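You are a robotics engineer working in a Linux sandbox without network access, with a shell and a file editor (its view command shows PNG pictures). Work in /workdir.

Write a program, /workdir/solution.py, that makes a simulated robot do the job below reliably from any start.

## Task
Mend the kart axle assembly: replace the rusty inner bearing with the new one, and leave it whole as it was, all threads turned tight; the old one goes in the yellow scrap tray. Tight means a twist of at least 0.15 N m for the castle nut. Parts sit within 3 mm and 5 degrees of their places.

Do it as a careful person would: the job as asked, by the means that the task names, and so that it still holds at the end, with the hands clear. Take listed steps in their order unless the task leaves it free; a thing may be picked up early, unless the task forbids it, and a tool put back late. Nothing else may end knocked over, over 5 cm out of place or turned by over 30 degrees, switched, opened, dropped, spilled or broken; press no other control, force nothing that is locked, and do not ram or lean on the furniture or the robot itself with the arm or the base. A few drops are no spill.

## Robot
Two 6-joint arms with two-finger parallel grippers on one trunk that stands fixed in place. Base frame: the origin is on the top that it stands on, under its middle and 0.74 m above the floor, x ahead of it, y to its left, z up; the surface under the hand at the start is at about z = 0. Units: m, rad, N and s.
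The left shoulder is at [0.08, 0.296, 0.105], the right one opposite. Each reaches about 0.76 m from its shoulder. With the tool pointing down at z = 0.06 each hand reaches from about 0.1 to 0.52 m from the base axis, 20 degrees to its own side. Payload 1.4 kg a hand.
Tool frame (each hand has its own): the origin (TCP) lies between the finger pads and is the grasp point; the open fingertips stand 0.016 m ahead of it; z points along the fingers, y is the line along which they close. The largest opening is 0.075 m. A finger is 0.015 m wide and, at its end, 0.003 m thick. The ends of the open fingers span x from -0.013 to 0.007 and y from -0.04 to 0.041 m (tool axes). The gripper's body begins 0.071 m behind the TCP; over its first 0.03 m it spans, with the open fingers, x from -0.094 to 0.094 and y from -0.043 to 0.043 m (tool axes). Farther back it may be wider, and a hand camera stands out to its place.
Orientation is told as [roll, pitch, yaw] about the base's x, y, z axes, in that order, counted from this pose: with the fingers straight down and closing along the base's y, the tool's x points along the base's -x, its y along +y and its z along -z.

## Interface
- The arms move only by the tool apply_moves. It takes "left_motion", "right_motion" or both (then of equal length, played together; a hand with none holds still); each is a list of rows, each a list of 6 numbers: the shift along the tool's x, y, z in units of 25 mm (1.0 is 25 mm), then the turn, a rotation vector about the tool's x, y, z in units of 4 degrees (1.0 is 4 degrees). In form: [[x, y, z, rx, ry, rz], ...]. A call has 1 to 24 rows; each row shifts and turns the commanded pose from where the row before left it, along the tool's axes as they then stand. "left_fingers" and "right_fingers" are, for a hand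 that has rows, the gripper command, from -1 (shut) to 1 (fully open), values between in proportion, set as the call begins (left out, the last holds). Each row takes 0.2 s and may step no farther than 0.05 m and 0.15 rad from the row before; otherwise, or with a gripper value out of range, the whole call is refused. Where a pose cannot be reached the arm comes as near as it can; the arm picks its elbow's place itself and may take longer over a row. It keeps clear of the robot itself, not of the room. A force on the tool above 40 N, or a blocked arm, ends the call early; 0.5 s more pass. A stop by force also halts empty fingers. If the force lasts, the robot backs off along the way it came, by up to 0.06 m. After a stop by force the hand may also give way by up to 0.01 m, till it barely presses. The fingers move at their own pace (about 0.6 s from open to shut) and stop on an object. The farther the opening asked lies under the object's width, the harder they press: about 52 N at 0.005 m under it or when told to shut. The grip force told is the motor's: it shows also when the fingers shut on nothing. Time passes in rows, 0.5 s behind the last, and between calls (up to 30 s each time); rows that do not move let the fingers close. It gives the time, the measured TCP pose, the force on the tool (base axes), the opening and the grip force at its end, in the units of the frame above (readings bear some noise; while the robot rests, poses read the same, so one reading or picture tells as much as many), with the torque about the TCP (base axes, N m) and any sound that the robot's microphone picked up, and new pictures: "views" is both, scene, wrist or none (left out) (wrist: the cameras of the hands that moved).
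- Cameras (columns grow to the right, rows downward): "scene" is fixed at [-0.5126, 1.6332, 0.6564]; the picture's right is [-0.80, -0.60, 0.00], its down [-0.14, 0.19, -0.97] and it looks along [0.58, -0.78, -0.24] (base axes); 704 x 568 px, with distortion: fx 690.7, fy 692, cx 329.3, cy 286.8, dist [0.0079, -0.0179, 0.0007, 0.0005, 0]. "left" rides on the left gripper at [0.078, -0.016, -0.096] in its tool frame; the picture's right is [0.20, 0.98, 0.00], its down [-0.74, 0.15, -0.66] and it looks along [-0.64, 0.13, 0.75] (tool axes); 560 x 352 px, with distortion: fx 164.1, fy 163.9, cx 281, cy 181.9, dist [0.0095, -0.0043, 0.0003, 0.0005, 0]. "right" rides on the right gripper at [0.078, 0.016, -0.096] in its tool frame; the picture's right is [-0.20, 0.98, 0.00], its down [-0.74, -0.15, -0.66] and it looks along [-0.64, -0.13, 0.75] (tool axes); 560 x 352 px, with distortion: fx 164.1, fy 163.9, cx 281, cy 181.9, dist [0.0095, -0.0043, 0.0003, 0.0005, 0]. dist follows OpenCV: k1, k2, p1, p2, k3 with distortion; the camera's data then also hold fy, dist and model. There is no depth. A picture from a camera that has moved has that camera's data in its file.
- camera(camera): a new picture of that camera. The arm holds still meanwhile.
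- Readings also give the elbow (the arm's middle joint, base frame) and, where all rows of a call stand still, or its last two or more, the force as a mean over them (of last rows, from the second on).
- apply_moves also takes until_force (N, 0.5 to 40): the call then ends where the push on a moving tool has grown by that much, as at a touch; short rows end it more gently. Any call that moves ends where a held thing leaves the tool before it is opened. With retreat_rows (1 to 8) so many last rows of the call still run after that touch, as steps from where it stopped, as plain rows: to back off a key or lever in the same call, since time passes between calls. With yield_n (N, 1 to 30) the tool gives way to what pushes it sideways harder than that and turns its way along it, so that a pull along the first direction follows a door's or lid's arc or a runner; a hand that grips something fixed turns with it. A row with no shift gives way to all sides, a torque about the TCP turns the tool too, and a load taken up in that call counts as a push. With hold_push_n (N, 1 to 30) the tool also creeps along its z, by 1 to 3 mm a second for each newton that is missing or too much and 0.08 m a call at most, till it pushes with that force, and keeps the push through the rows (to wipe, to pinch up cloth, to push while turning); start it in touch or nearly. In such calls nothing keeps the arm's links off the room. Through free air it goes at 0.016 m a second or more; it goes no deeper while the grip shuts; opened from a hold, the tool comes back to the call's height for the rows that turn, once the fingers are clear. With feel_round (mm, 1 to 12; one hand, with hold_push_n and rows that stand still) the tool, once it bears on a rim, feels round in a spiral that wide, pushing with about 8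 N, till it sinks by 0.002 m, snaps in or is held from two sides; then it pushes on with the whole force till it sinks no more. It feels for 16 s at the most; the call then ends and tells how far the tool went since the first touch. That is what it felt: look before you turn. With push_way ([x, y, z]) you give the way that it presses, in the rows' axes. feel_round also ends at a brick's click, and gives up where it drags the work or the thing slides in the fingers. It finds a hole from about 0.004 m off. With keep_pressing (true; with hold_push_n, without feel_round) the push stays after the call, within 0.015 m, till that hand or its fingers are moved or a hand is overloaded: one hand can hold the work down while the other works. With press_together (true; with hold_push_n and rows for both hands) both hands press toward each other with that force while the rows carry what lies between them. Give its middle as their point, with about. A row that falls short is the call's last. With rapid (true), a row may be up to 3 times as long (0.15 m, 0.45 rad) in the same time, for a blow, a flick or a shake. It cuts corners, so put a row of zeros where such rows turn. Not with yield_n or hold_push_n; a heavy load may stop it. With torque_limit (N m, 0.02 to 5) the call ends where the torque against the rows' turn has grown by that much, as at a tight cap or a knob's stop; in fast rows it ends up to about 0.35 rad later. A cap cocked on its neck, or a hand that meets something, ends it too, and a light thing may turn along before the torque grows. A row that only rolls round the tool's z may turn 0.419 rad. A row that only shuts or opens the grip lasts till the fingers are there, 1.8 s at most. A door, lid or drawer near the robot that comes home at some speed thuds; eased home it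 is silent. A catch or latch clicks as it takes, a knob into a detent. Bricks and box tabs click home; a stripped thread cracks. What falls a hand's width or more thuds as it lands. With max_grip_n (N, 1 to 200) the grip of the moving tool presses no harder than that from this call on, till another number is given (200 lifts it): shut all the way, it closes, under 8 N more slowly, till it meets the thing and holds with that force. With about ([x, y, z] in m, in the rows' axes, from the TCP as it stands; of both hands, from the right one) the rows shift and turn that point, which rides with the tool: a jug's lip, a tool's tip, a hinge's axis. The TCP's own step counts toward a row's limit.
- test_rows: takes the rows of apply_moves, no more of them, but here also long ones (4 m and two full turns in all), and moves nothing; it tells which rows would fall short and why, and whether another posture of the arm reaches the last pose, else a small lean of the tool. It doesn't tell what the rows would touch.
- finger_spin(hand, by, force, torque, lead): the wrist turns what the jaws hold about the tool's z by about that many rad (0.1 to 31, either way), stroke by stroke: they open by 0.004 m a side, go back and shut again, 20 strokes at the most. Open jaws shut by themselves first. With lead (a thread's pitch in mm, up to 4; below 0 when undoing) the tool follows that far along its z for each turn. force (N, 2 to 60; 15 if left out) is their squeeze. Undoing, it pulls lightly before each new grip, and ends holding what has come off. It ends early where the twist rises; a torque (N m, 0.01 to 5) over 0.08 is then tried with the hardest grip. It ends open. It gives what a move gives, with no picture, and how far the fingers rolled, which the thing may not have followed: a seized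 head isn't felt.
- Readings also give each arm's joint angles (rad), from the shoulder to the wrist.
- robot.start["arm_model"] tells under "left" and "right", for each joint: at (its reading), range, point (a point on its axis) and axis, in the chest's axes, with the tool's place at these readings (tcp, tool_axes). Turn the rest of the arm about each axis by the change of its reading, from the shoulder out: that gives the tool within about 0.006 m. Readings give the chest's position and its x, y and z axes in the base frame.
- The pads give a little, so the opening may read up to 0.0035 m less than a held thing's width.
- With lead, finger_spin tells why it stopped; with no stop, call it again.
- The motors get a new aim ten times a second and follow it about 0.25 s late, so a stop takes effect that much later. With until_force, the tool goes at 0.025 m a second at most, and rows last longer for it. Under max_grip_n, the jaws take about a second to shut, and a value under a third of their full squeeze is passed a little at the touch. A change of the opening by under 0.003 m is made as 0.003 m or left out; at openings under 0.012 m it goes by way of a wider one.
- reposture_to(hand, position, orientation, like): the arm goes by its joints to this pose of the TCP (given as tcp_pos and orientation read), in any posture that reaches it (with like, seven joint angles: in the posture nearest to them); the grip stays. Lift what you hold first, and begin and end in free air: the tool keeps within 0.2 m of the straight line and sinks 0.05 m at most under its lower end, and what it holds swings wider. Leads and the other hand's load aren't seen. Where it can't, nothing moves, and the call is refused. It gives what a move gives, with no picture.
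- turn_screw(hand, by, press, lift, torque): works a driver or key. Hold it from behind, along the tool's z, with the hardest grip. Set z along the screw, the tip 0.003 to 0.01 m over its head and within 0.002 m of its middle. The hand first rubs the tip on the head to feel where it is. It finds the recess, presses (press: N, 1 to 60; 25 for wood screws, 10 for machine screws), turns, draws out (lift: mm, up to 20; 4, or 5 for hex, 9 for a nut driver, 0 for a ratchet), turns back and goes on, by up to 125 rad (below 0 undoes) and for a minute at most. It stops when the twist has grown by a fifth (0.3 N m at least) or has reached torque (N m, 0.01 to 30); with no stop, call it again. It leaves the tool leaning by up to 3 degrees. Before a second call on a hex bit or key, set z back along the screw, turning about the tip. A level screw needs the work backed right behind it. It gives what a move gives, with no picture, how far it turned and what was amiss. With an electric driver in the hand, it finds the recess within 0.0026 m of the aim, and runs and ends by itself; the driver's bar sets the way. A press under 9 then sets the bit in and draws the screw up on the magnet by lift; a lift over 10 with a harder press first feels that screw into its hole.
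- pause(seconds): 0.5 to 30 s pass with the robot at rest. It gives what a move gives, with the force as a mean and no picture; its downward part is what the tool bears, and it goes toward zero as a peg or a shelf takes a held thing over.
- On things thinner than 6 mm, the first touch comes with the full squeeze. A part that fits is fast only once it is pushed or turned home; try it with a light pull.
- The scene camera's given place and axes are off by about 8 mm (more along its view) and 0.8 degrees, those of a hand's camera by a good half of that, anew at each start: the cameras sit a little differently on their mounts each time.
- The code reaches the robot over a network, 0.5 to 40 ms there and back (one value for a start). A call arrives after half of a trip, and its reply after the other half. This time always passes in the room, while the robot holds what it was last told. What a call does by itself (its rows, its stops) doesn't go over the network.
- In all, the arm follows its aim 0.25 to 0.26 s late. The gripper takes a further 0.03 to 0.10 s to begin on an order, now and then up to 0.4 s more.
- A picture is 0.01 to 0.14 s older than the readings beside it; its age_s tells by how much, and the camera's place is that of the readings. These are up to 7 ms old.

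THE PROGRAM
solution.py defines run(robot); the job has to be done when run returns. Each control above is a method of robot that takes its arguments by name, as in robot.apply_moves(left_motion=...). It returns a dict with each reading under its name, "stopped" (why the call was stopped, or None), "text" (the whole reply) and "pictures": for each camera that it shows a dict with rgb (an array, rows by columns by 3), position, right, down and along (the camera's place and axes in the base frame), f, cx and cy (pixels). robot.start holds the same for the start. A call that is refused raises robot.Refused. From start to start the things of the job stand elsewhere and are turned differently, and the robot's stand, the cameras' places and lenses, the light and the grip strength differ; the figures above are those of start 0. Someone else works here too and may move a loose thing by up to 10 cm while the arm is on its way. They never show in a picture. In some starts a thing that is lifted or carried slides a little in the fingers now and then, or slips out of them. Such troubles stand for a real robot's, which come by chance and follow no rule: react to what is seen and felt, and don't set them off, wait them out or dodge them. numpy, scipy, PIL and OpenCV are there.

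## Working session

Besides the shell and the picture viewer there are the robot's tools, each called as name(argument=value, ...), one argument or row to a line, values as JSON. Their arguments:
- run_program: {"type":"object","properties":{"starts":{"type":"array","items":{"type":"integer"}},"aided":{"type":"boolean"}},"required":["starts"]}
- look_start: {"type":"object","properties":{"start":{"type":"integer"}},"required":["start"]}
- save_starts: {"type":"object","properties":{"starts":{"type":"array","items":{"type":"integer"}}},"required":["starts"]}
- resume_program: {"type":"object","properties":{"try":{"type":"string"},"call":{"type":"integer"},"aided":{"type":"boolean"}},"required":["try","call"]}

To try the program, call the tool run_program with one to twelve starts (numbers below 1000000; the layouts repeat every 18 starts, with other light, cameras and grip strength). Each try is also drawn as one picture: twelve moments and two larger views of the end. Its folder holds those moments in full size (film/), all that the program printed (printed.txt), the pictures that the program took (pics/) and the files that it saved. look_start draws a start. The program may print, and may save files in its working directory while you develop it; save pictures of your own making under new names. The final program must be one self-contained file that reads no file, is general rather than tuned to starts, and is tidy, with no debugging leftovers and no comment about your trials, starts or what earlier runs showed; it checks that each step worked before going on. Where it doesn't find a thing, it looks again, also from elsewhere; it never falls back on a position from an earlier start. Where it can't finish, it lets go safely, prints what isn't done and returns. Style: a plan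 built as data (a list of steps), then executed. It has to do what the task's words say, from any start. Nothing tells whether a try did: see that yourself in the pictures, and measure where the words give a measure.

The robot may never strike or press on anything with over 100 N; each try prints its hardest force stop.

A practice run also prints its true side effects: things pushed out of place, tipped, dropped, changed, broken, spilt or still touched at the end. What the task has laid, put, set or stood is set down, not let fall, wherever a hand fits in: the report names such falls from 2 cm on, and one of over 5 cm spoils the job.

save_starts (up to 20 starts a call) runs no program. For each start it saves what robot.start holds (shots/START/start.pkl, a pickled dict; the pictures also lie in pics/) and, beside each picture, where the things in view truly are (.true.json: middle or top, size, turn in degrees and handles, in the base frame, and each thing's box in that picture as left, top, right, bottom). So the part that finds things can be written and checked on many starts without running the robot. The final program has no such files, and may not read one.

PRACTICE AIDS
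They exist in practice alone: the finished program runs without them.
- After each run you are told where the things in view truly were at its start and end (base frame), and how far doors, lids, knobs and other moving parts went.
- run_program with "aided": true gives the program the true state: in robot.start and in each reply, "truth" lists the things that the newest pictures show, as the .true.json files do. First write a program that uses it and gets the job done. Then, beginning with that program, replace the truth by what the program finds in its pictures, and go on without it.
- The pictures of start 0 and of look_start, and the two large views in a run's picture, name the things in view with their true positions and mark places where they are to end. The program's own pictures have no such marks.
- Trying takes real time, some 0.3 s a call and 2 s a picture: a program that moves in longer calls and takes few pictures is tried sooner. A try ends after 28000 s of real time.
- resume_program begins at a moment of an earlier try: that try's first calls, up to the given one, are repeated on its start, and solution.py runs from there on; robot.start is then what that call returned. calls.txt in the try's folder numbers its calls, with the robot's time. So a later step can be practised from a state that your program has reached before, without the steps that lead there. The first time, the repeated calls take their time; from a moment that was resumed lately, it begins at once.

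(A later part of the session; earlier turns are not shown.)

```bash
cd /workdir && ls dev tmp runs | head -100 && wc -l dev/*.py && cat dev/build.sh
```

```text
dev:
base.py
build.sh
clean.py
dbg.py
e1.py
e10.py
e11.py
e12.py
e2.py
e3.py
e4.py
e5.py
e6.py
e7.py
e8.py
e9.py
fit.py
kit.py
p1.py
p2.py
p2b.py
p2c.py
p3.py
p3_old.py
p4.py
prep.py
x1.py
x2.py
x3.py

runs:
002_start1
003_start1
004_start1
004_start6
005_start1
005_start13
005_start2
005_start5
005_start6
006_start1
007_start1
008_start1
009_start1
010_start1
011_start1
011_start13
012_start1
012_start13
013_start1
014_start1
015_start1
016_start1
016_start6
017_start0
017_start1
017_start2
017_start3
018_start1
018_start2
018_start4
018_start6
019_start0
019_start10
019_start12
019_start13
019_start15
019_start16
019_start17
019_start3
019_start5
019_start7
019_start8
019_start9
020_start0
020_start5
020_start9
021_start16
022_start11
022_start12
022_start14
022_start16
022_start19
022_start2
022_start21
022_start23
022_start26
022_start27
022_start34
022_start35
023_start1
023_start14
023_start17
023_start9

tmp:
004_start1.pkl
004_start6.pkl
b1.py
   106 dev/base.py
  1645 dev/clean.py
   103 dev/dbg.py
    17 dev/e1.py
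    10 dev/e10.py
    26 dev/e11.py
    35 dev/e12.py
    24 dev/e2.py
    11 dev/e3.py
    31 dev/e4.py
    37 dev/e5.py
    53 dev/e6.py
    32 dev/e7.py
    14 dev/e8.py
    47 dev/e9.py
    34 dev/fit.py
    42 dev/kit.py
   284 dev/p1.py
   202 dev/p2.py
    85 dev/p2b.py
    85 dev/p2c.py
   266 dev/p3.py
   124 dev/p3_old.py
   723 dev/p4.py
    13 dev/prep.py
    29 dev/x1.py
    32 dev/x2.py
    28 dev/x3.py
  4138 total
#!/bin/bash
# build.sh [final | STOP_AT]
cd /workdir
cat dev/p1.py dev/p2.py dev/p2b.py dev/p2c.py dev/p3.py dev/p4.py > dev/clean.py
if [ "$1" = final ]; then cp dev/clean.py solution.py; else (cat dev/clean.py; echo; echo "STOP_AT='$1'"; cat dev/dbg.py) > solution.py; fi
python3 -m py_compile solution.py && wc -l dev/clean.py
```

```bash
cd /workdir && cat dev/p4.py
```

```text
# ---------------------------------------------------------------- what is where

TABLE = lattice(0.35, 0.01, *FLAT)


class Bench:
    """What is known of the things on the table."""

    def __init__(self):
        self.turn = 0.0         # of the base plate
        self.mounted = [OLD, SPACER, HUB, OUTER, COLLAR, NUT, CAP]
        self.lying = {}         # where the other parts were last known to be
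        self.laid = {}          # the hand, yaw and lean with which they were set down, if they have not stirred
        self.undone = 0.0       # how far the nut is up its thread
        self.flats = 0.0        # a yaw at which the jaws meet the nut's flats
        self.studs = 0.0        # the bearing of the hub's studs as they were found
        self.tray, self.tray_share = None, 0.0
        self.bare = np.zeros(len(TABLE))    # how much more often each cell showed wood than something unknown
        self.heaps = []         # the unknown things, as thin drums

    def seat(self, part):
        return UP * (part.seat + (self.undone if part is NUT else 0.0))

    def top(self):
        return max([AXLE_TIP] + [self.seat(part)[2] + part.height for part in self.mounted])

    def drums(self, *ignored):
        """The axle, the parts, the tray and the base plate as upright drums."""
        places = {**{part: self.seat(part) for part in self.mounted}, **self.lying}
        drums = AXLE + [drum for part, place in places.items() if part not in ignored for drum in part.drums(place)]
        if self.tray is not None and "tray" not in ignored:
            drums += [(*(0.55 * self.tray.mean(0) + 0.45 * corner)[:2], 0.04, 0, TRAY_TOP) for corner in self.tray]
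        if "plate" not in ignored:
            tiles = (np.mgrid[:4, :4].reshape(2, -1).T - 1.5) * PLATE_HALF / 2 @ spin(UP * self.turn).T[:2, :2]
            drums += [(*tile, 0.022, 0, PLATE_TOP) for tile in tiles]
        return drums

    def outline(self, eye):
        return stand_outline(eye, self.turn, self.drums("plate"), HUB in self.mounted)

    def put(self, part, point):
        """Notes that a part lies on the table at a point or, without one, that it is on the axle."""
        self.remove(part)
        if point is None:
            self.mounted.append(part)
        else:
            self.lying[part] = at(point, 0.0)

    def remove(self, part):
        self.mounted = [other for other in self.mounted if other is not part]
        self.lying.pop(part, None)
        self.laid.pop(part, None)

    def note_part(self, view, part):
        """Looks for a part in a picture; tells whether it was found."""
        hint = self.lying.get(part)
        found = find_part(view, part, self.drums(part, "tray") if part is OLD else self.drums(part), self.heaps, hint)
        if found is not None and not (part in self.laid and np.linalg.norm(found - hint) < 0.0035):
            self.put(part, found)
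        return found is not None

    def note_tray(self, view):
        """Looks for the tray in a picture; tells whether it was seen well."""
        share, corners = find_tray(view, self.drums("tray", OLD))
        if max(0.3, min(self.tray_share, 0.7)) < share < 1.2:
            self.tray, self.tray_share = corners, share
            return share > 0.7
        return False

    def note_unknown(self, views, robot_drums):
        """Maps what is neither wood nor a known thing, and takes it to be heaps with steep sides."""
        self.bare = np.zeros(len(TABLE))
        for view in views:
            pixels = view.project(TABLE)
            seen = view.shows(pixels) & ~hidden(view.pose.p, TABLE, self.drums() + robot_drums, 0.008)
            self.bare += seen * (2 * view.sample(view.coloured("wood"), pixels[None])[0] - 1)
        unknown = binary_opening((self.bare < -1.5).reshape(math.isqrt(len(TABLE)), -1), np.ones((2, 2)))
        depths = distance_transform_edt(unknown, 0.01).ravel()
        self.heaps = [(*cell[:2], 0.002, 0, min(0.015 + 2.5 * depth, 0.27)) for cell, depth in zip(TABLE, depths) if depth]

    def is_bare(self, point, radius):
        distance = np.linalg.norm(TABLE - point, axis=1)
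        return (self.bare[distance < radius + 0.005] > 0).mean() > 0.9 and (self.bare[distance < 0.065] < 0).mean() < 0.06

    def is_in_tray(self, part):
        return part in self.lying and cv2.pointPolygonTest(np.float32(self.tray[:, :2]), tuple(self.lying[part][:2]), True) > 0.01


# ---------------------------------------------------------------- the job

# Places from which the base plate is measured: ahead of the axle, inward of it, height, yaw and lean.
VIEWPOINTS = [(-0.06, 0, 0.19, 0, 0.25), (0.01, 0, 0.19, 0, 0.3), (-0.02, 0.08, 0.17, -0.6, 0.15), (-0.02, -0.08, 0.17, 0.7, 0.15),
              (-0.09, -0.09, 0.06, 0, 0.3), (-0.09, 0, 0.12, 0, 0), (0, 0, 0.17, 0, 0.35)]
# Places from which the table is searched, and the place of an idle hand: distance from the foot, inward bearing, height, lean.
LOOKOUTS = [(0.21, 0.8, 0.22, 0.15), (0.21, 0.45, 0.22, 0.1), (0.21, 1.15, 0.22, 0.1), (0.32, 0.45, 0.19, 0.3), (0.33, 0.95, 0.19, 0.3)]
REST = (0.2, 0.0, 0.33, 0.9)
# Turns of the hand away from the line to its foot, best first.
TURNS = [0, 0.3, -0.3, 0.6, -0.6, 0.9, -0.9, 1.2, -1.2, 1.5, -1.5]
# Leans with which a part is merely shifted on the table.
ANY_LEANS = [0.3, 0.0, 0.55]
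SIXTH = math.pi / 3


class Job:
    """The steps of the repair. Each can be begun again after a mishap."""

    def __init__(self, robot):
        self.hands = [Hand(robot, "right"), Hand(robot, "left")]    # the one nearer the axle first
        self.hand = None
        self.bench = Bench()
        self.reserved = np.zeros((0, 3))    # room that parked parts have to leave free
        self.survey = []                    # the first pictures of the table

    # Getting about

    def robot_drums(self):
        right, left = (hand.foot() for hand in self.hands)
        mast = (right + left) / 2 - [0.06, 0, 0]
        return [(*right[:2], 0.055, 0, 0.15), (*left[:2], 0.055, 0, 0.15), (*mast[:2], 0.05, 0, 0.05), (*mast[:2], 0.04, 0, 0.095),
                (mast[0] - 0.015, mast[1], 0.022, 0, 1.0)]

    def swing(self, goal, opening=None):
        """Swings the hand about its foot toward a pose, high enough to clear all that is known."""
        hand, drums = self.hand, np.array(self.bench.drums() + self.bench.heaps)
        start, end = hand.polar(hand.pose()), hand.polar(goal)
        way = np.linspace(start, end, 2 + int(np.linalg.norm((end - start) * [1, 0.33, 1, 0.16, 0.16]) / 0.02))
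        width = max(hand.width, opening or 0.0)
        heights = [stop[2] + overlap(hand.bulk(hand.posed(*stop), width), drums, 0.015) for stop in way]
        highs = maximum_filter1d(heights, 3)
        way[:, 2] = np.minimum(np.maximum.accumulate(highs), np.maximum.accumulate(highs[::-1])[::-1])
        poses = [hand.posed(*stop) for stop in way] + [Pose(at(goal.p, heights[-1]), goal.R)]
        hand.bias, hand.snapped = np.r_[UP * np.clip(-hand.lag(), 0.0, 0.012), 0, 0, 0], False
        hand.move(*map(hand.stretched, poses), opening=opening)

    def travel(self, goal, opening=None):
        self.swing(goal, opening)
        if math.hypot(*goal.minus(self.hand.pose())[:2]) > 0.03:
            raise Mishap("the arm was stopped on its way")

    def stand_at(self, place):
        distance, inward, z, lean = place
        self.swing(self.hand.posed(distance, inward * self.hand.inward, z, 0.0, lean), OPEN)

    def rest(self):
        self.stand_at(LOOKOUTS[0])
        self.stand_at(REST)
        self.hand = None

    def wake(self, hand):
        """Makes this the working hand."""
        if self.hand is not hand:
            if self.hand:
                self.rest()
            self.hand = hand
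            self.stand_at(LOOKOUTS[0])

    def use(self, hand):
        self.wake(hand)
        if not hand.calibrated:
            self.calibrate()

    def has_room(self, hand, pose, part, *ignored):
        """Whether a hand, opened for a part, can come down to a pose."""
        points, above = hand_points(pose, part.gap), pose.shifted(UP * 0.06)
        return (not overlap(points, self.bench.drums(part, *ignored) + self.robot_drums() + self.bench.heaps, 0.006)
                and not hand.has_spurned(pose) and hand.reaches(pose, above)
                and (hand is not self.hand or hand.is_allowed(above, pose)))

    # Looking

    def calibrate(self):
        """Measures the working hand against the base plate from several sides."""
        hand, views = self.hand, []
        for ahead, inward, z, turn, lean in VIEWPOINTS:
            yaw = hand.radial(ORIGIN)
            point = ahead * heading(yaw) + inward * hand.inward * heading(yaw + math.pi / 2) + z * UP
            place = hand.polar(Pose(point, aim(yaw + turn * hand.inward, lean)))
            pose = hand.posed(max(place[0], 0.21), *place[1:])
            if overlap(hand_points(pose, OPEN), self.robot_drums(), 0.005):
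                continue
            self.swing(pose, OPEN)
            if not hand.seat_known:
                hand.learn_seat()
            view = hand.picture()
            if hand.sight(view, self.bench.outline) or (not views and self.find_turn(view)):
                views.append(view)
        if len(views) < 4 or not hand.seat_known:
            hand.forget(hand.calibration.origin.p)
            raise Mishap("the base plate was not seen well enough")
        hand.calibrated = True
        return views

    def find_turn(self, view):
        """Tries the base plate at other angles, unless a hand has measured it already."""
        if not any(hand.calibrated for hand in self.hands):
            for self.bench.turn in np.radians([15, -15, 30, -30, 45, 0]):
                if self.hand.sight(view, self.bench.outline):
                    return True
        return False

    def views_of_table(self, hint=None):
        """Pictures from above a place, then from ever more places, by either hand."""
        for hand in sorted(self.hands, key=lambda hand: hand is not self.hand):
            self.use(hand)
            if hint is not None:
                distance, radial = hand.polar(Pose(hint))[:2]
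                for aside in (0.0, 0.25, -0.25):
                    inward = np.clip(radial * hand.inward + aside, 0.3, 1.3)
                    self.stand_at((np.clip(distance - 0.02, 0.21, 0.42), inward, 0.16, 0.15))
                    yield hand.picture()
            for place in LOOKOUTS:
                self.stand_at(place)
                yield hand.picture()

    def locate(self, part):
        """Searches for a part. One that was lost at the axle may be on it, where only the collar is hard to see."""
        hint = self.bench.lying.get(part)
        at_axle = hint is not None and np.linalg.norm(hint) < 0.05
        if at_axle and part is not COLLAR and self.sees_on_axle(part):
            self.bench.put(part, None)
        elif not any(self.bench.note_part(view, part) for view in self.views_of_table(hint)):
            if not at_axle:
                raise Mishap(f"the {part.name} was not found") if hint is None else Lost(part, hint)
            self.bench.put(part, None)

    def sees_on_axle(self, part):
        self.swing(self.hand.stretched(grasp(ORIGIN, AXLE_TIP + 0.035, self.hand.radial(ORIGIN), 0.3)))
        return shows_on_axle(self.sight(), part, self.bench.seat(part))

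    def locate_tray(self):
        hint = None if self.bench.tray is None else self.bench.tray.mean(0)
        self.bench.tray, self.bench.tray_share = None, 0.0
        if not any(self.bench.note_tray(view) for view in self.views_of_table(hint)):
            raise Mishap("the scrap tray was not found")

    # Choosing how to hold and where to put

    def nut_swing(self, hand, lean):
        """The two yaws between which a hand can work the nut, if there are any."""
        radial = hand.radial(ORIGIN)
        for span in (2 * SIXTH, SIXTH):
            for low in sorted(self.bench.flats + SIXTH * np.arange(-4, 4), key=lambda low: abs(low + span / 2 - radial))[:2]:
                poses = [grasp(ORIGIN, z, yaw, lean) for z in (NUT.seat, AXLE_TIP + 0.02) for yaw in (low, low + span / 2, low + span)]
                if hand.reaches(*poses) and not any(overlap(hand_points(pose, NUT.gap), self.robot_drums(), 0.01) for pose in poses):
                    return low, low + span
        return None

    def axle_leans(self, part):
        """For each hand that can take a part off the axle and put it on, the leans with which it can."""
        leans = {}
        for hand, lean in product(self.hands, part.lean + np.arange(0, 0.65 - part.lean, 0.1)):
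            poses = [grasp(ORIGIN, z + part.hold, hand.radial(ORIGIN), lean) for z in (part.seat, AXLE_TIP + 0.03)]
            if self.nut_swing(hand, lean) if part is NUT else hand.reaches(*poses):
                leans.setdefault(hand, []).append(lean)
        return leans or {self.hands[0]: [part.lean]}

    def choose_grip(self, part, point, leans, *ignored):
        """A hand, a yaw and one of that hand's leans with room at a point of the table, if there are any."""
        grips = [grip for grip in [self.bench.laid.get(part)] if grip and grip[0] in leans]
        for hand in leans:
            grips += [(hand, hand.radial(point) + turn, lean) for turn, lean in product(TURNS, leans[hand])]
        for hand, yaw, lean in grips:
            if self.has_room(hand, grasp(point, point[2] + part.hold, yaw, lean), part, *ignored):
                return hand, yaw, lean
        return None

    def tray_spot(self):
        return at(self.bench.tray.mean(0), TRAY_FLOOR)

    def free_spot(self):
        """A place near the axle where the hand can set its load down, and the hand's yaw there."""
        hand, load, drums = self.hand, self.hand.load, self.bench.drums()
        spots = [spot for spot in lattice(0.3, 0.02, *FLAT) if spot[0] < 0.125 and 0.2 < np.linalg.norm(spot - hand.foot()) < 0.48
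                 and 0.1 < hand.radial(spot) * hand.inward < 1.5 and self.bench.is_bare(spot, load.part.radius)
                 and not overlap(spot + circle(load.part.radius, 0.0, 20), drums, 0.02)
                 and not overlap(self.reserved, load.part.drums(spot), 0.015)]
        choices = [(spot, turn) for spot in spots for turn in TURNS[:7]]
        for spot, turn in sorted(choices, key=lambda choice: np.linalg.norm(choice[0]) + 0.07 * abs(choice[1])):
            pose = load.tool(spot, hand.radial(spot) + turn)
            if not overlap(hand_points(pose, load.part.gap), drums, 0.012) and self.has_room(hand, pose, load.part):
                return spot, hand.radial(spot) + turn
        raise Mishap(f"there is no free place for the {load.part.name}")

    # Taking and setting down

    def pick_up(self, part, leans):
        """Takes a part from the table; where the given leans have no room, it or a neighbour is shifted first."""
        lying = self.bench.lying
        for _ in range(3):
            if self.lift(part, leans):
                return
< truncated lines 294-373 >
...se hands the working one; gives its best lean."""
        self.use(next(iter(leans)))
        return leans[self.hand][0]

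    def take_off(self, part, leans):
        """Takes the topmost part off the axle."""
        lean = self.use_for_axle(leans)
        hand, yaw = self.hand, self.hand.radial(ORIGIN)
        if part is NUT:
            yaw = self.unscrew(lean)
        else:
            self.hover_over_axle(part, yaw, lean)
            self.grip_on_axle(part, yaw, lean)
        self.bench.remove(part)
        clear = hand.load.tool(UP * (self.bench.top() + 0.022), yaw)
        hand.bias[2] = 0.0
        hand.move(clear, step=0.007)
        if clear.p[2] - hand.pose().p[2] > 0.02:
            hand.move(hand.pose())
            self.bench.put(hand.let_go(), None)
            raise Mishap(f"the {part.name} does not come off")

    def grip_on_axle(self, part, yaw, lean):
        """Grips the topmost part; for the thin collar the fingertips feel for the bearing under it first."""
        hand, depth = self.hand, 0.007 * (part is COLLAR)
        pose = grasp(ORIGIN, part.seat + part.hold, yaw, lean)
        hand.go(grasp(ORIGIN, part.seat + part.height + 0.006, yaw, lean), 0.0015, 3)
        left = hand.lower(pose.shifted(-UP * depth)) - depth
        if left > 0.004:
            raise Mishap(f"the fingers met something above the {part.name}")
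        hand.trim(pose.shifted(UP * (left if depth else max(left, 0.0))), 0.0007, 4)
        hand.take(part, self.bench.seat(part) + UP * (left + part.hold) * bool(depth))

    def offer(self, seat, yaw, slack=0.004):
        """Lowers the load over the axle to a seat, feeling round wherever it is stopped short; gives its offset there."""
        hand, load, offset = self.hand, self.hand.load, ORIGIN
        self.travel(load.tool(UP * (self.bench.top() + 0.018), yaw))
        hand.go(load.tool(UP * (self.bench.top() + 0.006), yaw), 0.0008, 5)
        for _ in range(4):
            left = hand.lower(load.tool(offset + UP * (seat - 0.006), yaw)) - 0.006
            if left < slack:
                return offset
            if not hand.feel_round(offset + UP * (seat + left), yaw):
                break
            offset = at(hand.load_place(), 0.0)
        hand.move(load.tool(UP * (self.bench.top() + 0.022), yaw), step=0.007)
        raise Mishap(f"the {load.part.name} does not go on")

    def withdraw(self):
        self.hand.rise(self.bench.top() + 0.04 - self.hand.pose().p[2])

    def leave_on_axle(self, part):
        """Takes the open hand away and looks whether the part has stayed."""
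        self.bench.put(part, None)
        self.withdraw()
        if not shows_on_axle(self.sight(), part, self.bench.seat(part)):
            self.bench.put(part, ORIGIN)
            self.locate(part)
        if part not in self.bench.mounted:
            raise Mishap(f"the {part.name} did not stay on the axle")

    # The castle nut

    def nut_pose(self, yaw, lean, pull=0.0):
        return grasp(ORIGIN, NUT.seat + max(NUT.hold, self.bench.undone - 0.001) + pull, yaw, lean)

    def stroke(self, start, end, lean, pull=0.0, step=0.14, **options):
        """Turns the hand about the axle."""
        yaws = np.linspace(start, end, 1 + math.ceil(abs(end - start) / step))[1:]
        return self.hand.move(*(self.nut_pose(yaw, lean, pull) for yaw in yaws), **options)

    def grip_nut(self, lean, end):
        """Turns the open jaws to one end of their swing and grips the nut by its flats; gives the swing."""
        hand, widths = self.hand, []
        swing = self.nut_swing(hand, lean) or (self.bench.flats, self.bench.flats + SIXTH)
        inward = (swing[1 - end] - swing[end]) / abs(swing[1] - swing[0])
        for yaw in swing[end] + inward * SIXTH * np.arange(3) / 3:
            self.close_on_nut(yaw, lean)
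            if not widths and hand.width < NUT.width + 0.0008:
                return swing
            widths.append(hand.width * np.exp(6j * yaw))
            hand.let_go()
        self.bench.flats = np.angle(-sum(widths)) / 6
        swing = self.nut_swing(hand, lean) or (self.bench.flats, self.bench.flats + SIXTH)
        self.close_on_nut(swing[end], lean)
        return swing

    def close_on_nut(self, yaw, lean):
        hand = self.hand
        self.stroke(attitude(hand.pose())[0], yaw, lean)
        hand.trim(self.nut_pose(yaw, lean), 0.001, 2)
        hand.take(NUT, self.bench.seat(NUT))

    def nut_is_loose(self, yaw, lean):
        """Pulls lightly at the nut."""
        hand = self.hand
        before = hand.pose().p[2]
        hand.move(self.nut_pose(yaw, lean, 0.011), step=0.005)
        if hand.pose().p[2] - before > 0.0035:
            return True
        hand.move(self.nut_pose(yaw, lean), step=0.01)
        return False

    def unscrew(self, lean):
        """Turns the nut till it comes off; gives the yaw at which the hand holds it."""
        hand, bench = self.hand, self.bench
        swing = self.nut_swing(hand, lean)
        if swing is None:
            raise Mishap("no hand can turn the castle nut")
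        self.hover_over_axle(NUT, swing[0], lean)
        hand.go(self.nut_pose(swing[0], lean), 0.001, 3)
        turned = 0.0
        while turned < 9 * math.tau:
            low, high = self.grip_nut(lean, 0)
            self.stroke(low, high + 0.01, lean, 0.002)
            turned += high - low
            bench.undone = min(THREAD, bench.undone + PITCH * (high - low) / math.tau)
            if bench.undone > THREAD - 0.0011 and self.nut_is_loose(high, lean):
                bench.undone = THREAD
                return high
            hand.let_go()
        raise Mishap("the castle nut does not come off")

    def screw_on(self):
        """Sets the nut on its thread and turns it till it is tight."""
        hand, bench, lean = self.hand, self.bench, self.hand.load.lean
        low, high = self.nut_swing(hand, lean) or (bench.flats, bench.flats + SIXTH)
        self.offer(NUT.seat + THREAD, high, 0.0025)
        bench.undone, travel = THREAD, 0.0
        bench.put(NUT, None)
        while travel < THREAD + 2.5 * PITCH:
            ran = self.stroke(high, low, lean, -0.002, 0.05 if bench.undone < 0.0016 else 0.14, torque_limit=0.3)
            yaw = attitude(hand.pose())[0]
            travel += PITCH * (high - yaw) / math.tau
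            bench.undone = max(0.0, THREAD - travel)
            tight = not ran and self.tighten(yaw, lean)
            hand.move(self.nut_pose(attitude(hand.pose())[0], lean))
            hand.let_go()
            if tight and bench.undone < 0.002:
                bench.undone = 0.0
                return
            if tight:
                raise Mishap("the castle nut jams before it is down")
            low, high = self.grip_nut(lean, 1)
        raise Mishap("the castle nut does not get tight")

    def tighten(self, yaw, lean):
        """Twists on by degrees; tells whether the nut holds against a firm twist."""
        for twist in np.radians(np.arange(1, 9)):
            self.hand.move(self.nut_pose(yaw - twist, lean))
            if self.hand.reading("ft_torque")[2] > 0.5:
                return True
        return False

    # The steps

    def draw_back(self):
        """Takes both hands toward the trunk, away from what stands beside them."""
        for self.hand in self.hands:
            pose = self.hand.pose()
            self.hand.move(pose.shifted(-0.07 * unit(at(pose.p, 0.0))))
            self.hand.move(self.hand.posed(0.21, 0.3 * self.hand.inward, 0.21, 0.0, 0.25))
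        self.hand = None

    def find_assembly(self):
        """Finds the hub, gives it to the nearer hand and measures that hand against it."""
        self.bench = Bench()
        for hand in self.hands:
            hand.forget(ORIGIN)
        for place in LOOKOUTS[:3]:
            sightings = []
            for self.hand in self.hands:
                self.stand_at(place)
                sightings += [(self.hand, point) for point in candidates(self.hand.picture(), HUB, HUB.seat)[:1]]
            if sightings:
                break
        else:
            raise Mishap("the hub was not found")
        main, hub = min(sightings, key=lambda seen: np.linalg.norm(seen[1] - seen[0].foot()))
        self.hands.sort(key=lambda hand: hand is not main)
        for hand in self.hands:
            hand.forget(-hub)
        self.hand = self.hands[1]
        self.rest()
        self.wake(main)
        self.survey = self.calibrate()
        self.hands[1].forget(at(main.foot() - main.chain.points[0], 0.0))
        self.bench.flats = self.bench.turn
        self.bench.studs = find_studs(self.survey, self.bench.drums())

    def find_supplies(self):
        """Finds the new bearing and the tray, and keeps the hands' room at both free of parked parts."""
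        bench = self.bench
        for view in self.survey:
            bench.note_tray(view)
        any(bench.note_part(view, NEW) for view in self.survey)
        bench.note_unknown(self.survey, self.robot_drums())
        if NEW not in bench.lying:
            self.locate(NEW)
        if bench.tray is None:
            self.locate_tray()
        bench.note_unknown(self.survey, self.robot_drums())
        self.use(self.hands[0])
        for part, point, ignored in ((NEW, bench.lying[NEW], ()), (OLD, self.tray_spot(), ("tray",))):
            grip = self.choose_grip(part, point, self.axle_leans(part), *bench.mounted, *ignored)
            if grip:
                self.reserved = np.vstack([self.reserved, hand_points(grasp(point, point[2], *grip[1:]), part.gap)])

    def fetch(self, part, leans=None):
        """Gets a part into a hand, with a fresh grip."""
        if self.hand.load:
            self.park()
        take = self.take_off if part in self.bench.mounted else self.pick_up
        take(part, leans or self.axle_leans(part))

    def set_aside(self, part):
        if part in self.bench.mounted:
            self.fetch(part)
        if self.hand.load:
            self.park()

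    def scrap(self, part):
        bench = self.bench
        if not bench.is_in_tray(part):
            leans = self.axle_leans(part)
            grip = self.choose_grip(part, self.tray_spot(), leans, "tray")
            self.fetch(part, grip and {grip[0]: [lean for lean in leans[grip[0]] if lean >= grip[2]]})
            self.carry_to_tray()
        if not bench.is_in_tray(part):
            raise Mishap(f"the {part.name} is not in the tray")
        bench.remove(part)

    def carry_to_tray(self):
        """Takes a fresh look at the tray and stands the load in its middle."""
        hand = self.hand
        for back in (0.05, 0.09, 0.02):
            spot = self.tray_spot()
            self.travel(hand.load.tool(spot - back * heading(hand.radial(spot)) + UP * 0.08, hand.radial(spot)))
            if self.bench.note_tray(hand.picture()):
                return self.set_down(self.tray_spot(), hand.radial(self.tray_spot()))
        self.park()
        self.locate_tray()
        raise Mishap("the scrap tray was not where it had been")

    def mount(self, part):
        self.fetch(part)
        self.offer(part.seat, self.hand.radial(ORIGIN))
        self.leave_on_axle(self.hand.let_go())

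    def align(self, part):
        """Turns the hub on the axle till its studs stand as they did."""
        lean = self.use_for_axle(self.axle_leans(part))
        hand, yaw = self.hand, self.hand.radial(ORIGIN)
        for tolerance in np.radians([1.8, 2.5, 3, 4]):
            studs = find_studs([self.hover_over_axle(part, yaw, lean)], self.bench.drums())
            error = math.remainder(self.bench.studs - studs, math.pi / 2)
            if abs(error) < tolerance:
                return
            self.grip_on_axle(part, yaw - error / 2, lean)
            hand.go(Pose(ORIGIN, spin(UP * error)) * hand.pose(), 0.001, 3)
            hand.let_go()
            self.withdraw()
        raise Mishap("the hub does not stand as it did")

    def screw(self, part):
        self.fetch(part)
        self.screw_on()
        self.leave_on_axle(part)

    def press(self, part):
        self.fetch(part)
        hand, yaw = self.hand, self.hand.radial(ORIGIN)
        offset = self.offer(part.seat, yaw)
        if not hand.snapped:
            hand.lower(hand.load.tool(offset + UP * (part.seat - 0.006), yaw), 0.046)
        if not hand.snapped:
            raise Mishap(f"the {part.name} does not snap home")
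        self.leave_on_axle(hand.let_go())

    def lift_clear(self):
        hand = self.hand
        if hand.load and hand.load.part in self.bench.mounted:
            hand.let_go()
        point = hand.pose().p
        if math.hypot(*point[:2]) < 0.03:
            self.withdraw()
        elif point[2] < 0.12:
            hand.rise(0.04)

    def recover(self, problem):
        """Lifts the hand clear after a mishap, and searches for a part that is lost."""
        if self.hand:
            self.lift_clear()
        if isinstance(problem, Lost):
            self.bench.put(problem.part, problem.place)
            self.locate(problem.part)

    def stand_down(self):
        """Sets down what is still held and takes the hand away."""
        if self.hand:
            self.lift_clear()
            if self.hand.load:
                self.park()
            self.rest()


PLAN = [
    ("draw the hands back", Job.draw_back),
    ("find the axle assembly", Job.find_assembly),
    ("find the new bearing and the scrap tray", Job.find_supplies),
    ("pull off the dust cap", Job.set_aside, CAP),
    ("unscrew the castle nut", Job.set_aside, NUT),
    ("lift off the collar", Job.set_aside, COLLAR),
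    ("lift out the outer bearing", Job.set_aside, OUTER),
    ("lift off the hub", Job.set_aside, HUB),
    ("lift off the spacer", Job.set_aside, SPACER),
    ("put the rusty bearing in the scrap tray", Job.scrap, OLD),
    ("fit the new bearing", Job.mount, NEW),
    ("fit the spacer", Job.mount, SPACER),
    ("fit the hub", Job.mount, HUB),
    ("turn the hub as it was", Job.align, HUB),
    ("fit the outer bearing", Job.mount, OUTER),
    ("fit the collar", Job.mount, COLLAR),
    ("screw the castle nut tight", Job.screw, NUT),
    ("press on the dust cap", Job.press, CAP),
    ("take the hands clear", Job.stand_down),
]


def attempt(job, robot, action, *arguments):
    """Does a step, again after a mishap; gives None or what went wrong last."""
    problem = None
    for _ in range(6):
        try:
            if problem:
                job.recover(problem)
            action(job, *arguments)
            return None
        except (Mishap, robot.Refused) as error:
            problem = error
    return problem


def run(robot):
    job = Job(robot)
    for index, (_, action, *arguments) in enumerate(PLAN):
        problem = attempt(job, robot, action, *arguments)
        if problem:
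            attempt(job, robot, Job.stand_down)
            print(f"Stopped: {problem}. Not done: " + "; ".join(step[0] for step in PLAN[index:]))
            return
```

```bash
cd /workdir && sed -n 285,380p dev/p4.py
```

```text
    # Taking and setting down

    def pick_up(self, part, leans):
        """Takes a part from the table; where the given leans have no room, it or a neighbour is shifted first."""
        lying = self.bench.lying
        for _ in range(3):
            if self.lift(part, leans):
                return
            nearest = sorted(lying, key=lambda other: np.linalg.norm(lying[other] - lying[part]))[:3]
            shifted = next((other for other in nearest if self.lift(other, dict.fromkeys(self.hands, ANY_LEANS))), None)
            if shifted is None:
                break
            self.park()
            self.bench.laid.pop(shifted, None)
        for hand in self.hands:
            hand.spurned.clear()
        raise Mishap(f"no hand has room for the {part.name}")

    def lift(self, part, leans):
        """Lifts a part after a close look at it, or a second look from elsewhere; tells whether there was room."""
        bench, confirmed = self.bench, False
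        for _ in range(8):
            point = bench.lying[part]
            grip = self.choose_grip(part, point, leans)
            if grip is None:
                return False
            hand, yaw, lean = grip
            if hand is not self.hand or not hand.calibrated:
                self.use(hand)
                continue
            hand.spurned.append(grasp(point, part.hold, yaw, lean))
            self.travel(grasp(point, part.height + 0.04, yaw, lean), part.gap)
            seen = bench.note_part(hand.picture(), part)
            if (seen or confirmed) and np.linalg.norm(bench.lying[part] - point) < 0.006:
                self.close_on(part, bench.lying[part], yaw, lean)
                hand.spurned.pop()
                return True
            hand.spurned.pop()
            if not seen:
                self.locate(part)
                confirmed = np.linalg.norm(bench.lying[part] - point) < 0.006
        raise Mishap(f"the {part.name} could not be approached")

    def close_on(self, part, point, yaw, lean):
        """Grips a part on the table; for a flat one the fingertips feel for the table first."""
        hand, flat = self.hand, part.hold < 0.003
        pose = grasp(point, 0.0 if flat else part.hold, yaw, lean)
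        hand.go(grasp(point, part.height + 0.005, yaw, lean), 0.001)
        depth = 0.007 * flat
        left = hand.lower(pose.shifted(-UP * depth)) - depth
        if left > 0.0045:
            raise Mishap(f"the fingers met something beside the {part.name}")
        table = left * flat
        hand.trim(pose.shifted(UP * left), tries=4)
        hand.take(part, at(point, table))
        self.bench.remove(part)
        hand.rise(0.025, 0.01)

    def set_down(self, point, yaw):
        """Stands the load on the table or in the tray, lets go and looks whether it stands there."""
        hand, load, part = self.hand, self.hand.load, self.hand.load.part
        hand.spurned.append(load.tool(point, yaw))
        self.travel(load.tool(point + UP * 0.035, yaw))
        hand.go(load.tool(point + UP * 0.022, yaw), 0.002, 3)
        if hand.lower(load.tool(point - UP * 0.01, yaw)) > 0.024:
            raise Mishap(f"the {part.name} met something on the way down")
        hand.spurned.pop()
        self.bench.put(part, hand.load_place())
        self.bench.laid[part] = hand, yaw, load.lean
        hand.let_go()
        hand.rise(part.height - part.hold + 0.04)
        if not self.bench.note_part(hand.picture(), part):
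            raise Lost(part, point)

    def park(self):
        self.set_down(*self.free_spot())

    def hover_over_axle(self, part, yaw, lean):
        self.travel(grasp(ORIGIN, self.bench.top() + 0.02, yaw, lean), part.gap)
        return self.sight()

    def sight(self):
        view = self.hand.picture()
        self.hand.sight(view, self.bench.outline)
        return view

    def use_for_axle(self, leans):
        """Makes the first of these hands the working one; gives its best lean."""
        self.use(next(iter(leans)))
        return leans[self.hand][0]

    def take_off(self, part, leans):
        """Takes the topmost part off the axle."""
        lean = self.use_for_axle(leans)
        hand, yaw = self.hand, self.hand.radial(ORIGIN)
```

```bash
cd /workdir && cat dev/p3.py
```

```text
# ---------------------------------------------------------------- one hand

BIAS_LIMIT = np.array([0.012, 0.012, 0.025, 0.07, 0.07, 0.07])


@dataclass
class Load:
    """A part between the fingers."""

    part: Part
    offset: np.ndarray  # of the middle of its bottom, in tool axes
    lean: float

    def tool(self, point, yaw):
        """The tool's pose that stands the part upright on a point."""
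        axes = aim(yaw, self.lean)
        return Pose(point - axes @ self.offset, axes)

    def points(self, pose):
        rings = [circle(radius, z, 20) for radius in (self.part.radius, self.part.radius / 2) for z in (0.0, self.part.height)]
        return pose(self.offset) + np.vstack(rings)


class Hand:
    """Moves one arm to true poses in the frame of the axle's base plate."""

    def __init__(self, robot, side):
        self.robot, self.side, self.reply = robot, side, robot.start
        self.inward = 1 if side == "right" else -1
        self.chain = Chain(robot.start, side)
        self.q = np.array(self.reading("joint angles"))[JOINTS]
        self.command, self.bias = self.read_pose(), np.zeros(6)
        self.given_seat = self.command.inverse() * View(robot.start["pictures"][side]).given
        self.load, self.snapped = None, False
        self.spurned = []   # poses that were tried in vain
        self.forget(ORIGIN)

    def forget(self, origin):
        """Begins the calibration anew, with the robot's origin about at this place."""
        self.calibration = Calibration(self.chain, origin)
        self.play, self.slack = 0.0, np.zeros(6)
        self.seat_known = self.calibrated = False

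    # Where it is and where it can go

    def reading(self, name):
        return self.reply[f"{self.side}_{name}"]

    @property
    def width(self):
        return self.reading("gripper_width")

    def read_pose(self):
        return Pose(self.reading("tcp_pos"), Rotation.from_euler("xyz", self.reading("orientation")).as_matrix() @ DOWN)

    def correction(self, q):
        return self.calibration.frames(q, self.play, slack=self.slack)[0]

    def pose(self):
        return self.correction(self.q) * self.read_pose()

    def lag(self):
        """How far the tool is above its command; it presses down with about 0.85 N for each mm."""
        return self.read_pose().p[2] - self.command.p[2]

    def foot(self):
        return at(self.calibration.frames(self.q, 0.0)[1][0], 0.0)

    def radial(self, point):
        return bearing(point - self.foot())

    def polar(self, pose):
        """A pose as distance and bearing from the arm's foot, height, yaw from that bearing, and lean."""
        yaw, lean = attitude(pose)
        radial = self.radial(pose.p)
        return np.array([math.hypot(*(pose.p - self.foot())[:2]), radial, pose.p[2], math.remainder(yaw - radial, math.tau), lean])

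    def posed(self, distance, radial, z, turn, lean):
        return Pose(at(self.foot() + distance * heading(radial), z), aim(radial + turn, lean))

    def as_read(self, pose):
        """What the motors read when the tool truly is at a pose, and the room that the joints then have."""
        q = self.q
        for _ in range(3):
            read = self.correction(q).inverse() * pose
            q, room = self.chain.solve(read)
            if room == -1.0:
                break
        return read, room

    def reaches(self, *poses):
        return all(self.as_read(pose)[1] >= 0.04 for pose in poses)

    def stretched(self, pose):
        """The pose with as much more lean as the arm needs to reach it."""
        yaw, lean = attitude(pose)
        return next(filter(self.reaches, (Pose(pose.p, aim(yaw, lean + more)) for more in np.arange(0, 0.5, 0.05))), pose)

    def is_allowed(self, *poses):
        """Whether the robot would go through these poses without coming too near itself; a refusal is kept in mind."""
        reads = [self.command] + [self.as_read(pose)[0] for pose in poses]
        steps = [before.inverse() * after for before, after in zip(reads, reads[1:])]
        rows = [np.r_[step.p / 0.025, np.degrees(turn_of(step.R)) / 4].tolist() for step in steps]
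        refused = "fall short" in self.robot.test_rows(**{f"{self.side}_motion": rows})["text"]
        if refused:
            self.spurned.append(poses[-1])
        return not refused

    def has_spurned(self, pose):
        return any(np.abs(pose.minus(tried) * [1, 1, 1, 0.1, 0.1, 0.1]).max() < 0.008 for tried in self.spurned)

    def load_place(self):
        return self.pose()(self.load.offset)

    def bulk(self, pose, width):
        points = hand_points(pose, width)
        return np.vstack([points, self.load.points(pose)]) if self.load else points

    # Moving

    def call(self, control, **arguments):
        self.reply = {**self.reply, **getattr(self.robot, control)(**arguments)}
        q = np.array(self.reading("joint angles"))[JOINTS]
        self.play = float(np.clip(self.play + (q[0] - self.q[0]) / 0.002, -1, 1))
        self.slack = self.slack * math.exp(-np.abs(q - self.q).max() / 0.3)
        self.q = q
        self.snapped |= any(line.startswith("heard") and "snap" in line for line in self.reply["text"].splitlines())
        return self.reply

    def rows_to(self, goal, step):
        """Rows from the commanded pose to a goal; they lie on the robot's grid of 0.1 mm and 0.01 degrees."""
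        start, rows = self.command, []
        whole = turn_of(start.R.T @ goal.R)
        count = max(1, math.ceil(np.linalg.norm(goal.p - start.p) / step), math.ceil(np.linalg.norm(whole) / min(5 * step, 0.147)))
        for share in np.arange(1, count + 1) / count:
            shift = np.round((start.p + share * (goal.p - start.p) - self.command.p) @ self.command.R, 4)
            turn = np.round(np.degrees(turn_of(self.command.R.T @ start.R @ spin(share * whole))), 2)
            self.command = self.command * Pose(shift, spin(np.radians(turn)))
            rows.append(np.r_[shift / 0.025, turn / 4].tolist())
        return rows

    def play_rows(self, rows, opening=None, **options):
        """Runs rows; tells whether they ran to their end."""
        if opening is not None:
            options[f"{self.side}_fingers"] = float(np.clip(2 * opening / OPEN - 1, -1, 1))
        for first in range(0, len(rows), 24):
            reply = self.call("apply_moves", **{f"{self.side}_motion": rows[first:first + 24]}, **options)
            cut_short = reply["stopped"] or "out of reach" in reply["text"]
            if cut_short:
                self.command = self.read_pose()
            if self.load and self.width < self.load.part.width / 2:
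                self.command, place = self.read_pose(), self.load_place()
                raise Lost(self.let_go(), place)
            if cut_short:
                return False
        return True

    def move(self, *poses, step=0.03, **options):
        goals = [self.as_read(pose)[0].nudged(self.bias) for pose in poses]
        return self.play_rows([row for goal in goals for row in self.rows_to(goal, step)], **options)

    def trim(self, pose, tolerance=0.0006, tries=8):
        """Works off what friction and sag leave between the tool and the pose that it was sent to."""
        for _ in range(tries):
            error = pose.minus(self.pose())
            if np.linalg.norm(error[:3]) < tolerance and np.linalg.norm(error[3:]) < 15 * tolerance:
                break
            self.bias = np.clip(self.bias + 0.8 * error, -BIAS_LIMIT, BIAS_LIMIT)
            self.move(pose, step=0.01)

    def go(self, pose, tolerance=0.0006, tries=8):
        if not self.move(pose, step=0.01):
            raise Mishap("the arm was stopped")
        self.trim(pose, tolerance, tries)

    def lower(self, goal, press=0.008):
        """Sinks to a pose in short legs, or till it presses on something or snaps home; gives the height that is left."""
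        left = asked = self.pose().p[2] - goal.p[2]
        tilt = self.bias[3:].copy()
        while left > 0.0005:
            leg = min(0.006, left + 0.001)
            asked -= leg
            moved = self.move(goal.shifted(UP * asked), step=0.0035)
            error = goal.minus(self.pose())
            sunk, left = left + error[2], -error[2]
            self.bias[:2] = np.clip(self.bias[:2] + 0.5 * error[:2], -0.007, 0.007)
            if not moved or self.snapped or (self.lag() > press and sunk < leg / 2):
                self.bias[2:] = 0.0, *tilt
                self.move(goal.shifted(UP * left))
                return left
            if self.lag() > 0.01:
                self.bias[3:] = np.clip(self.bias[3:] + 0.8 * error[3:], -0.12, 0.12)
        self.bias[2] += asked
        return left

    def feel_round(self, point, yaw):
        """Presses the load lightly on what has stopped it at a point and slides it in a spiral; tells whether it sank."""
        for turns in np.arange(1, 73).reshape(3, 24) / 8:
            self.move(*(self.load.tool(point + heading(math.tau * turn) * (0.003 + 0.0011 * turn) - UP * 0.005, yaw) for turn in turns))
            place = self.load_place()
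            if place[2] < point[2] - 0.002:
                break
        self.move(self.load.tool(place, yaw))
        return place[2] < point[2] - 0.002

    def rise(self, height, step=0.015):
        self.play_rows(self.rows_to(self.as_read(self.pose().shifted(UP * height))[0].nudged(self.bias), step))

    def set_fingers(self, opening):
        self.play_rows([[0.0] * 6], opening=opening, max_grip_n=200)

    def take(self, part, point):
        """Shuts the fingers on a part that stands on a point."""
        self.set_fingers(0.0)
        excess = self.width - part.width
        if not -0.002 < excess < 0.004:
            self.set_fingers(part.gap)
            raise Lost(part, point) if excess < 0 else Mishap(f"the fingers did not close on the {part.name}")
        self.load = Load(part, self.pose().inverse()(point) * [1, 0, 1], attitude(self.pose())[1])

    def let_go(self):
        part, self.load = self.load.part, None
        self.set_fingers(part.gap)
        return part

    # Seeing

    def picture(self):
        """A picture with the camera's expected pose, and the hand and its load masked out."""
        view = View(self.call("camera", camera=self.side)["pictures"][self.side])
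        view.shot = {"q": self.q, "play": self.play, "seat": self.given_seat, "tool": view.given * self.given_seat.inverse()}
        self.place(view)
        for body in (finger(-1, self.width), finger(1, self.width), PALM):
            view.block(body, self.calibration.seat(self.given_seat))
        if self.load:
            view.block(self.load.points(self.pose()))
        return view

    def place(self, view):
        view.pose = self.correction(self.q) * view.shot["tool"] * self.calibration.seat(self.given_seat)

    def learn_seat(self):
        """Finds how the camera sits on the hand from the fingers' outline."""
        shots = []
        for opening in (OPEN, 0.025, 0.05):
            self.set_fingers(opening)
            view = self.picture()
            view.blocked[:] = 0
            shots.append((view, self.given_seat, self.width))
        self.set_fingers(OPEN)
        share, fit = fit_seat(shots)
        self.seat_known = share > 0.5
        if self.seat_known:
            self.calibration.seat_fit = fit
            self.calibration.learn()

    def sight(self, view, outline):
        """Corrects the calibration and the view's pose by the base plate; tells whether that was seen."""
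        expected, spread = self.calibration.expect(view.shot)
        share, fit = fit_stand(view, expected, spread, outline)
        if share > 0.6:
            self.slack = self.calibration.learn(dict(view.shot, about=expected, information=fit[0], goal=fit[1]))
            self.place(view)
        return share > 0.6
```

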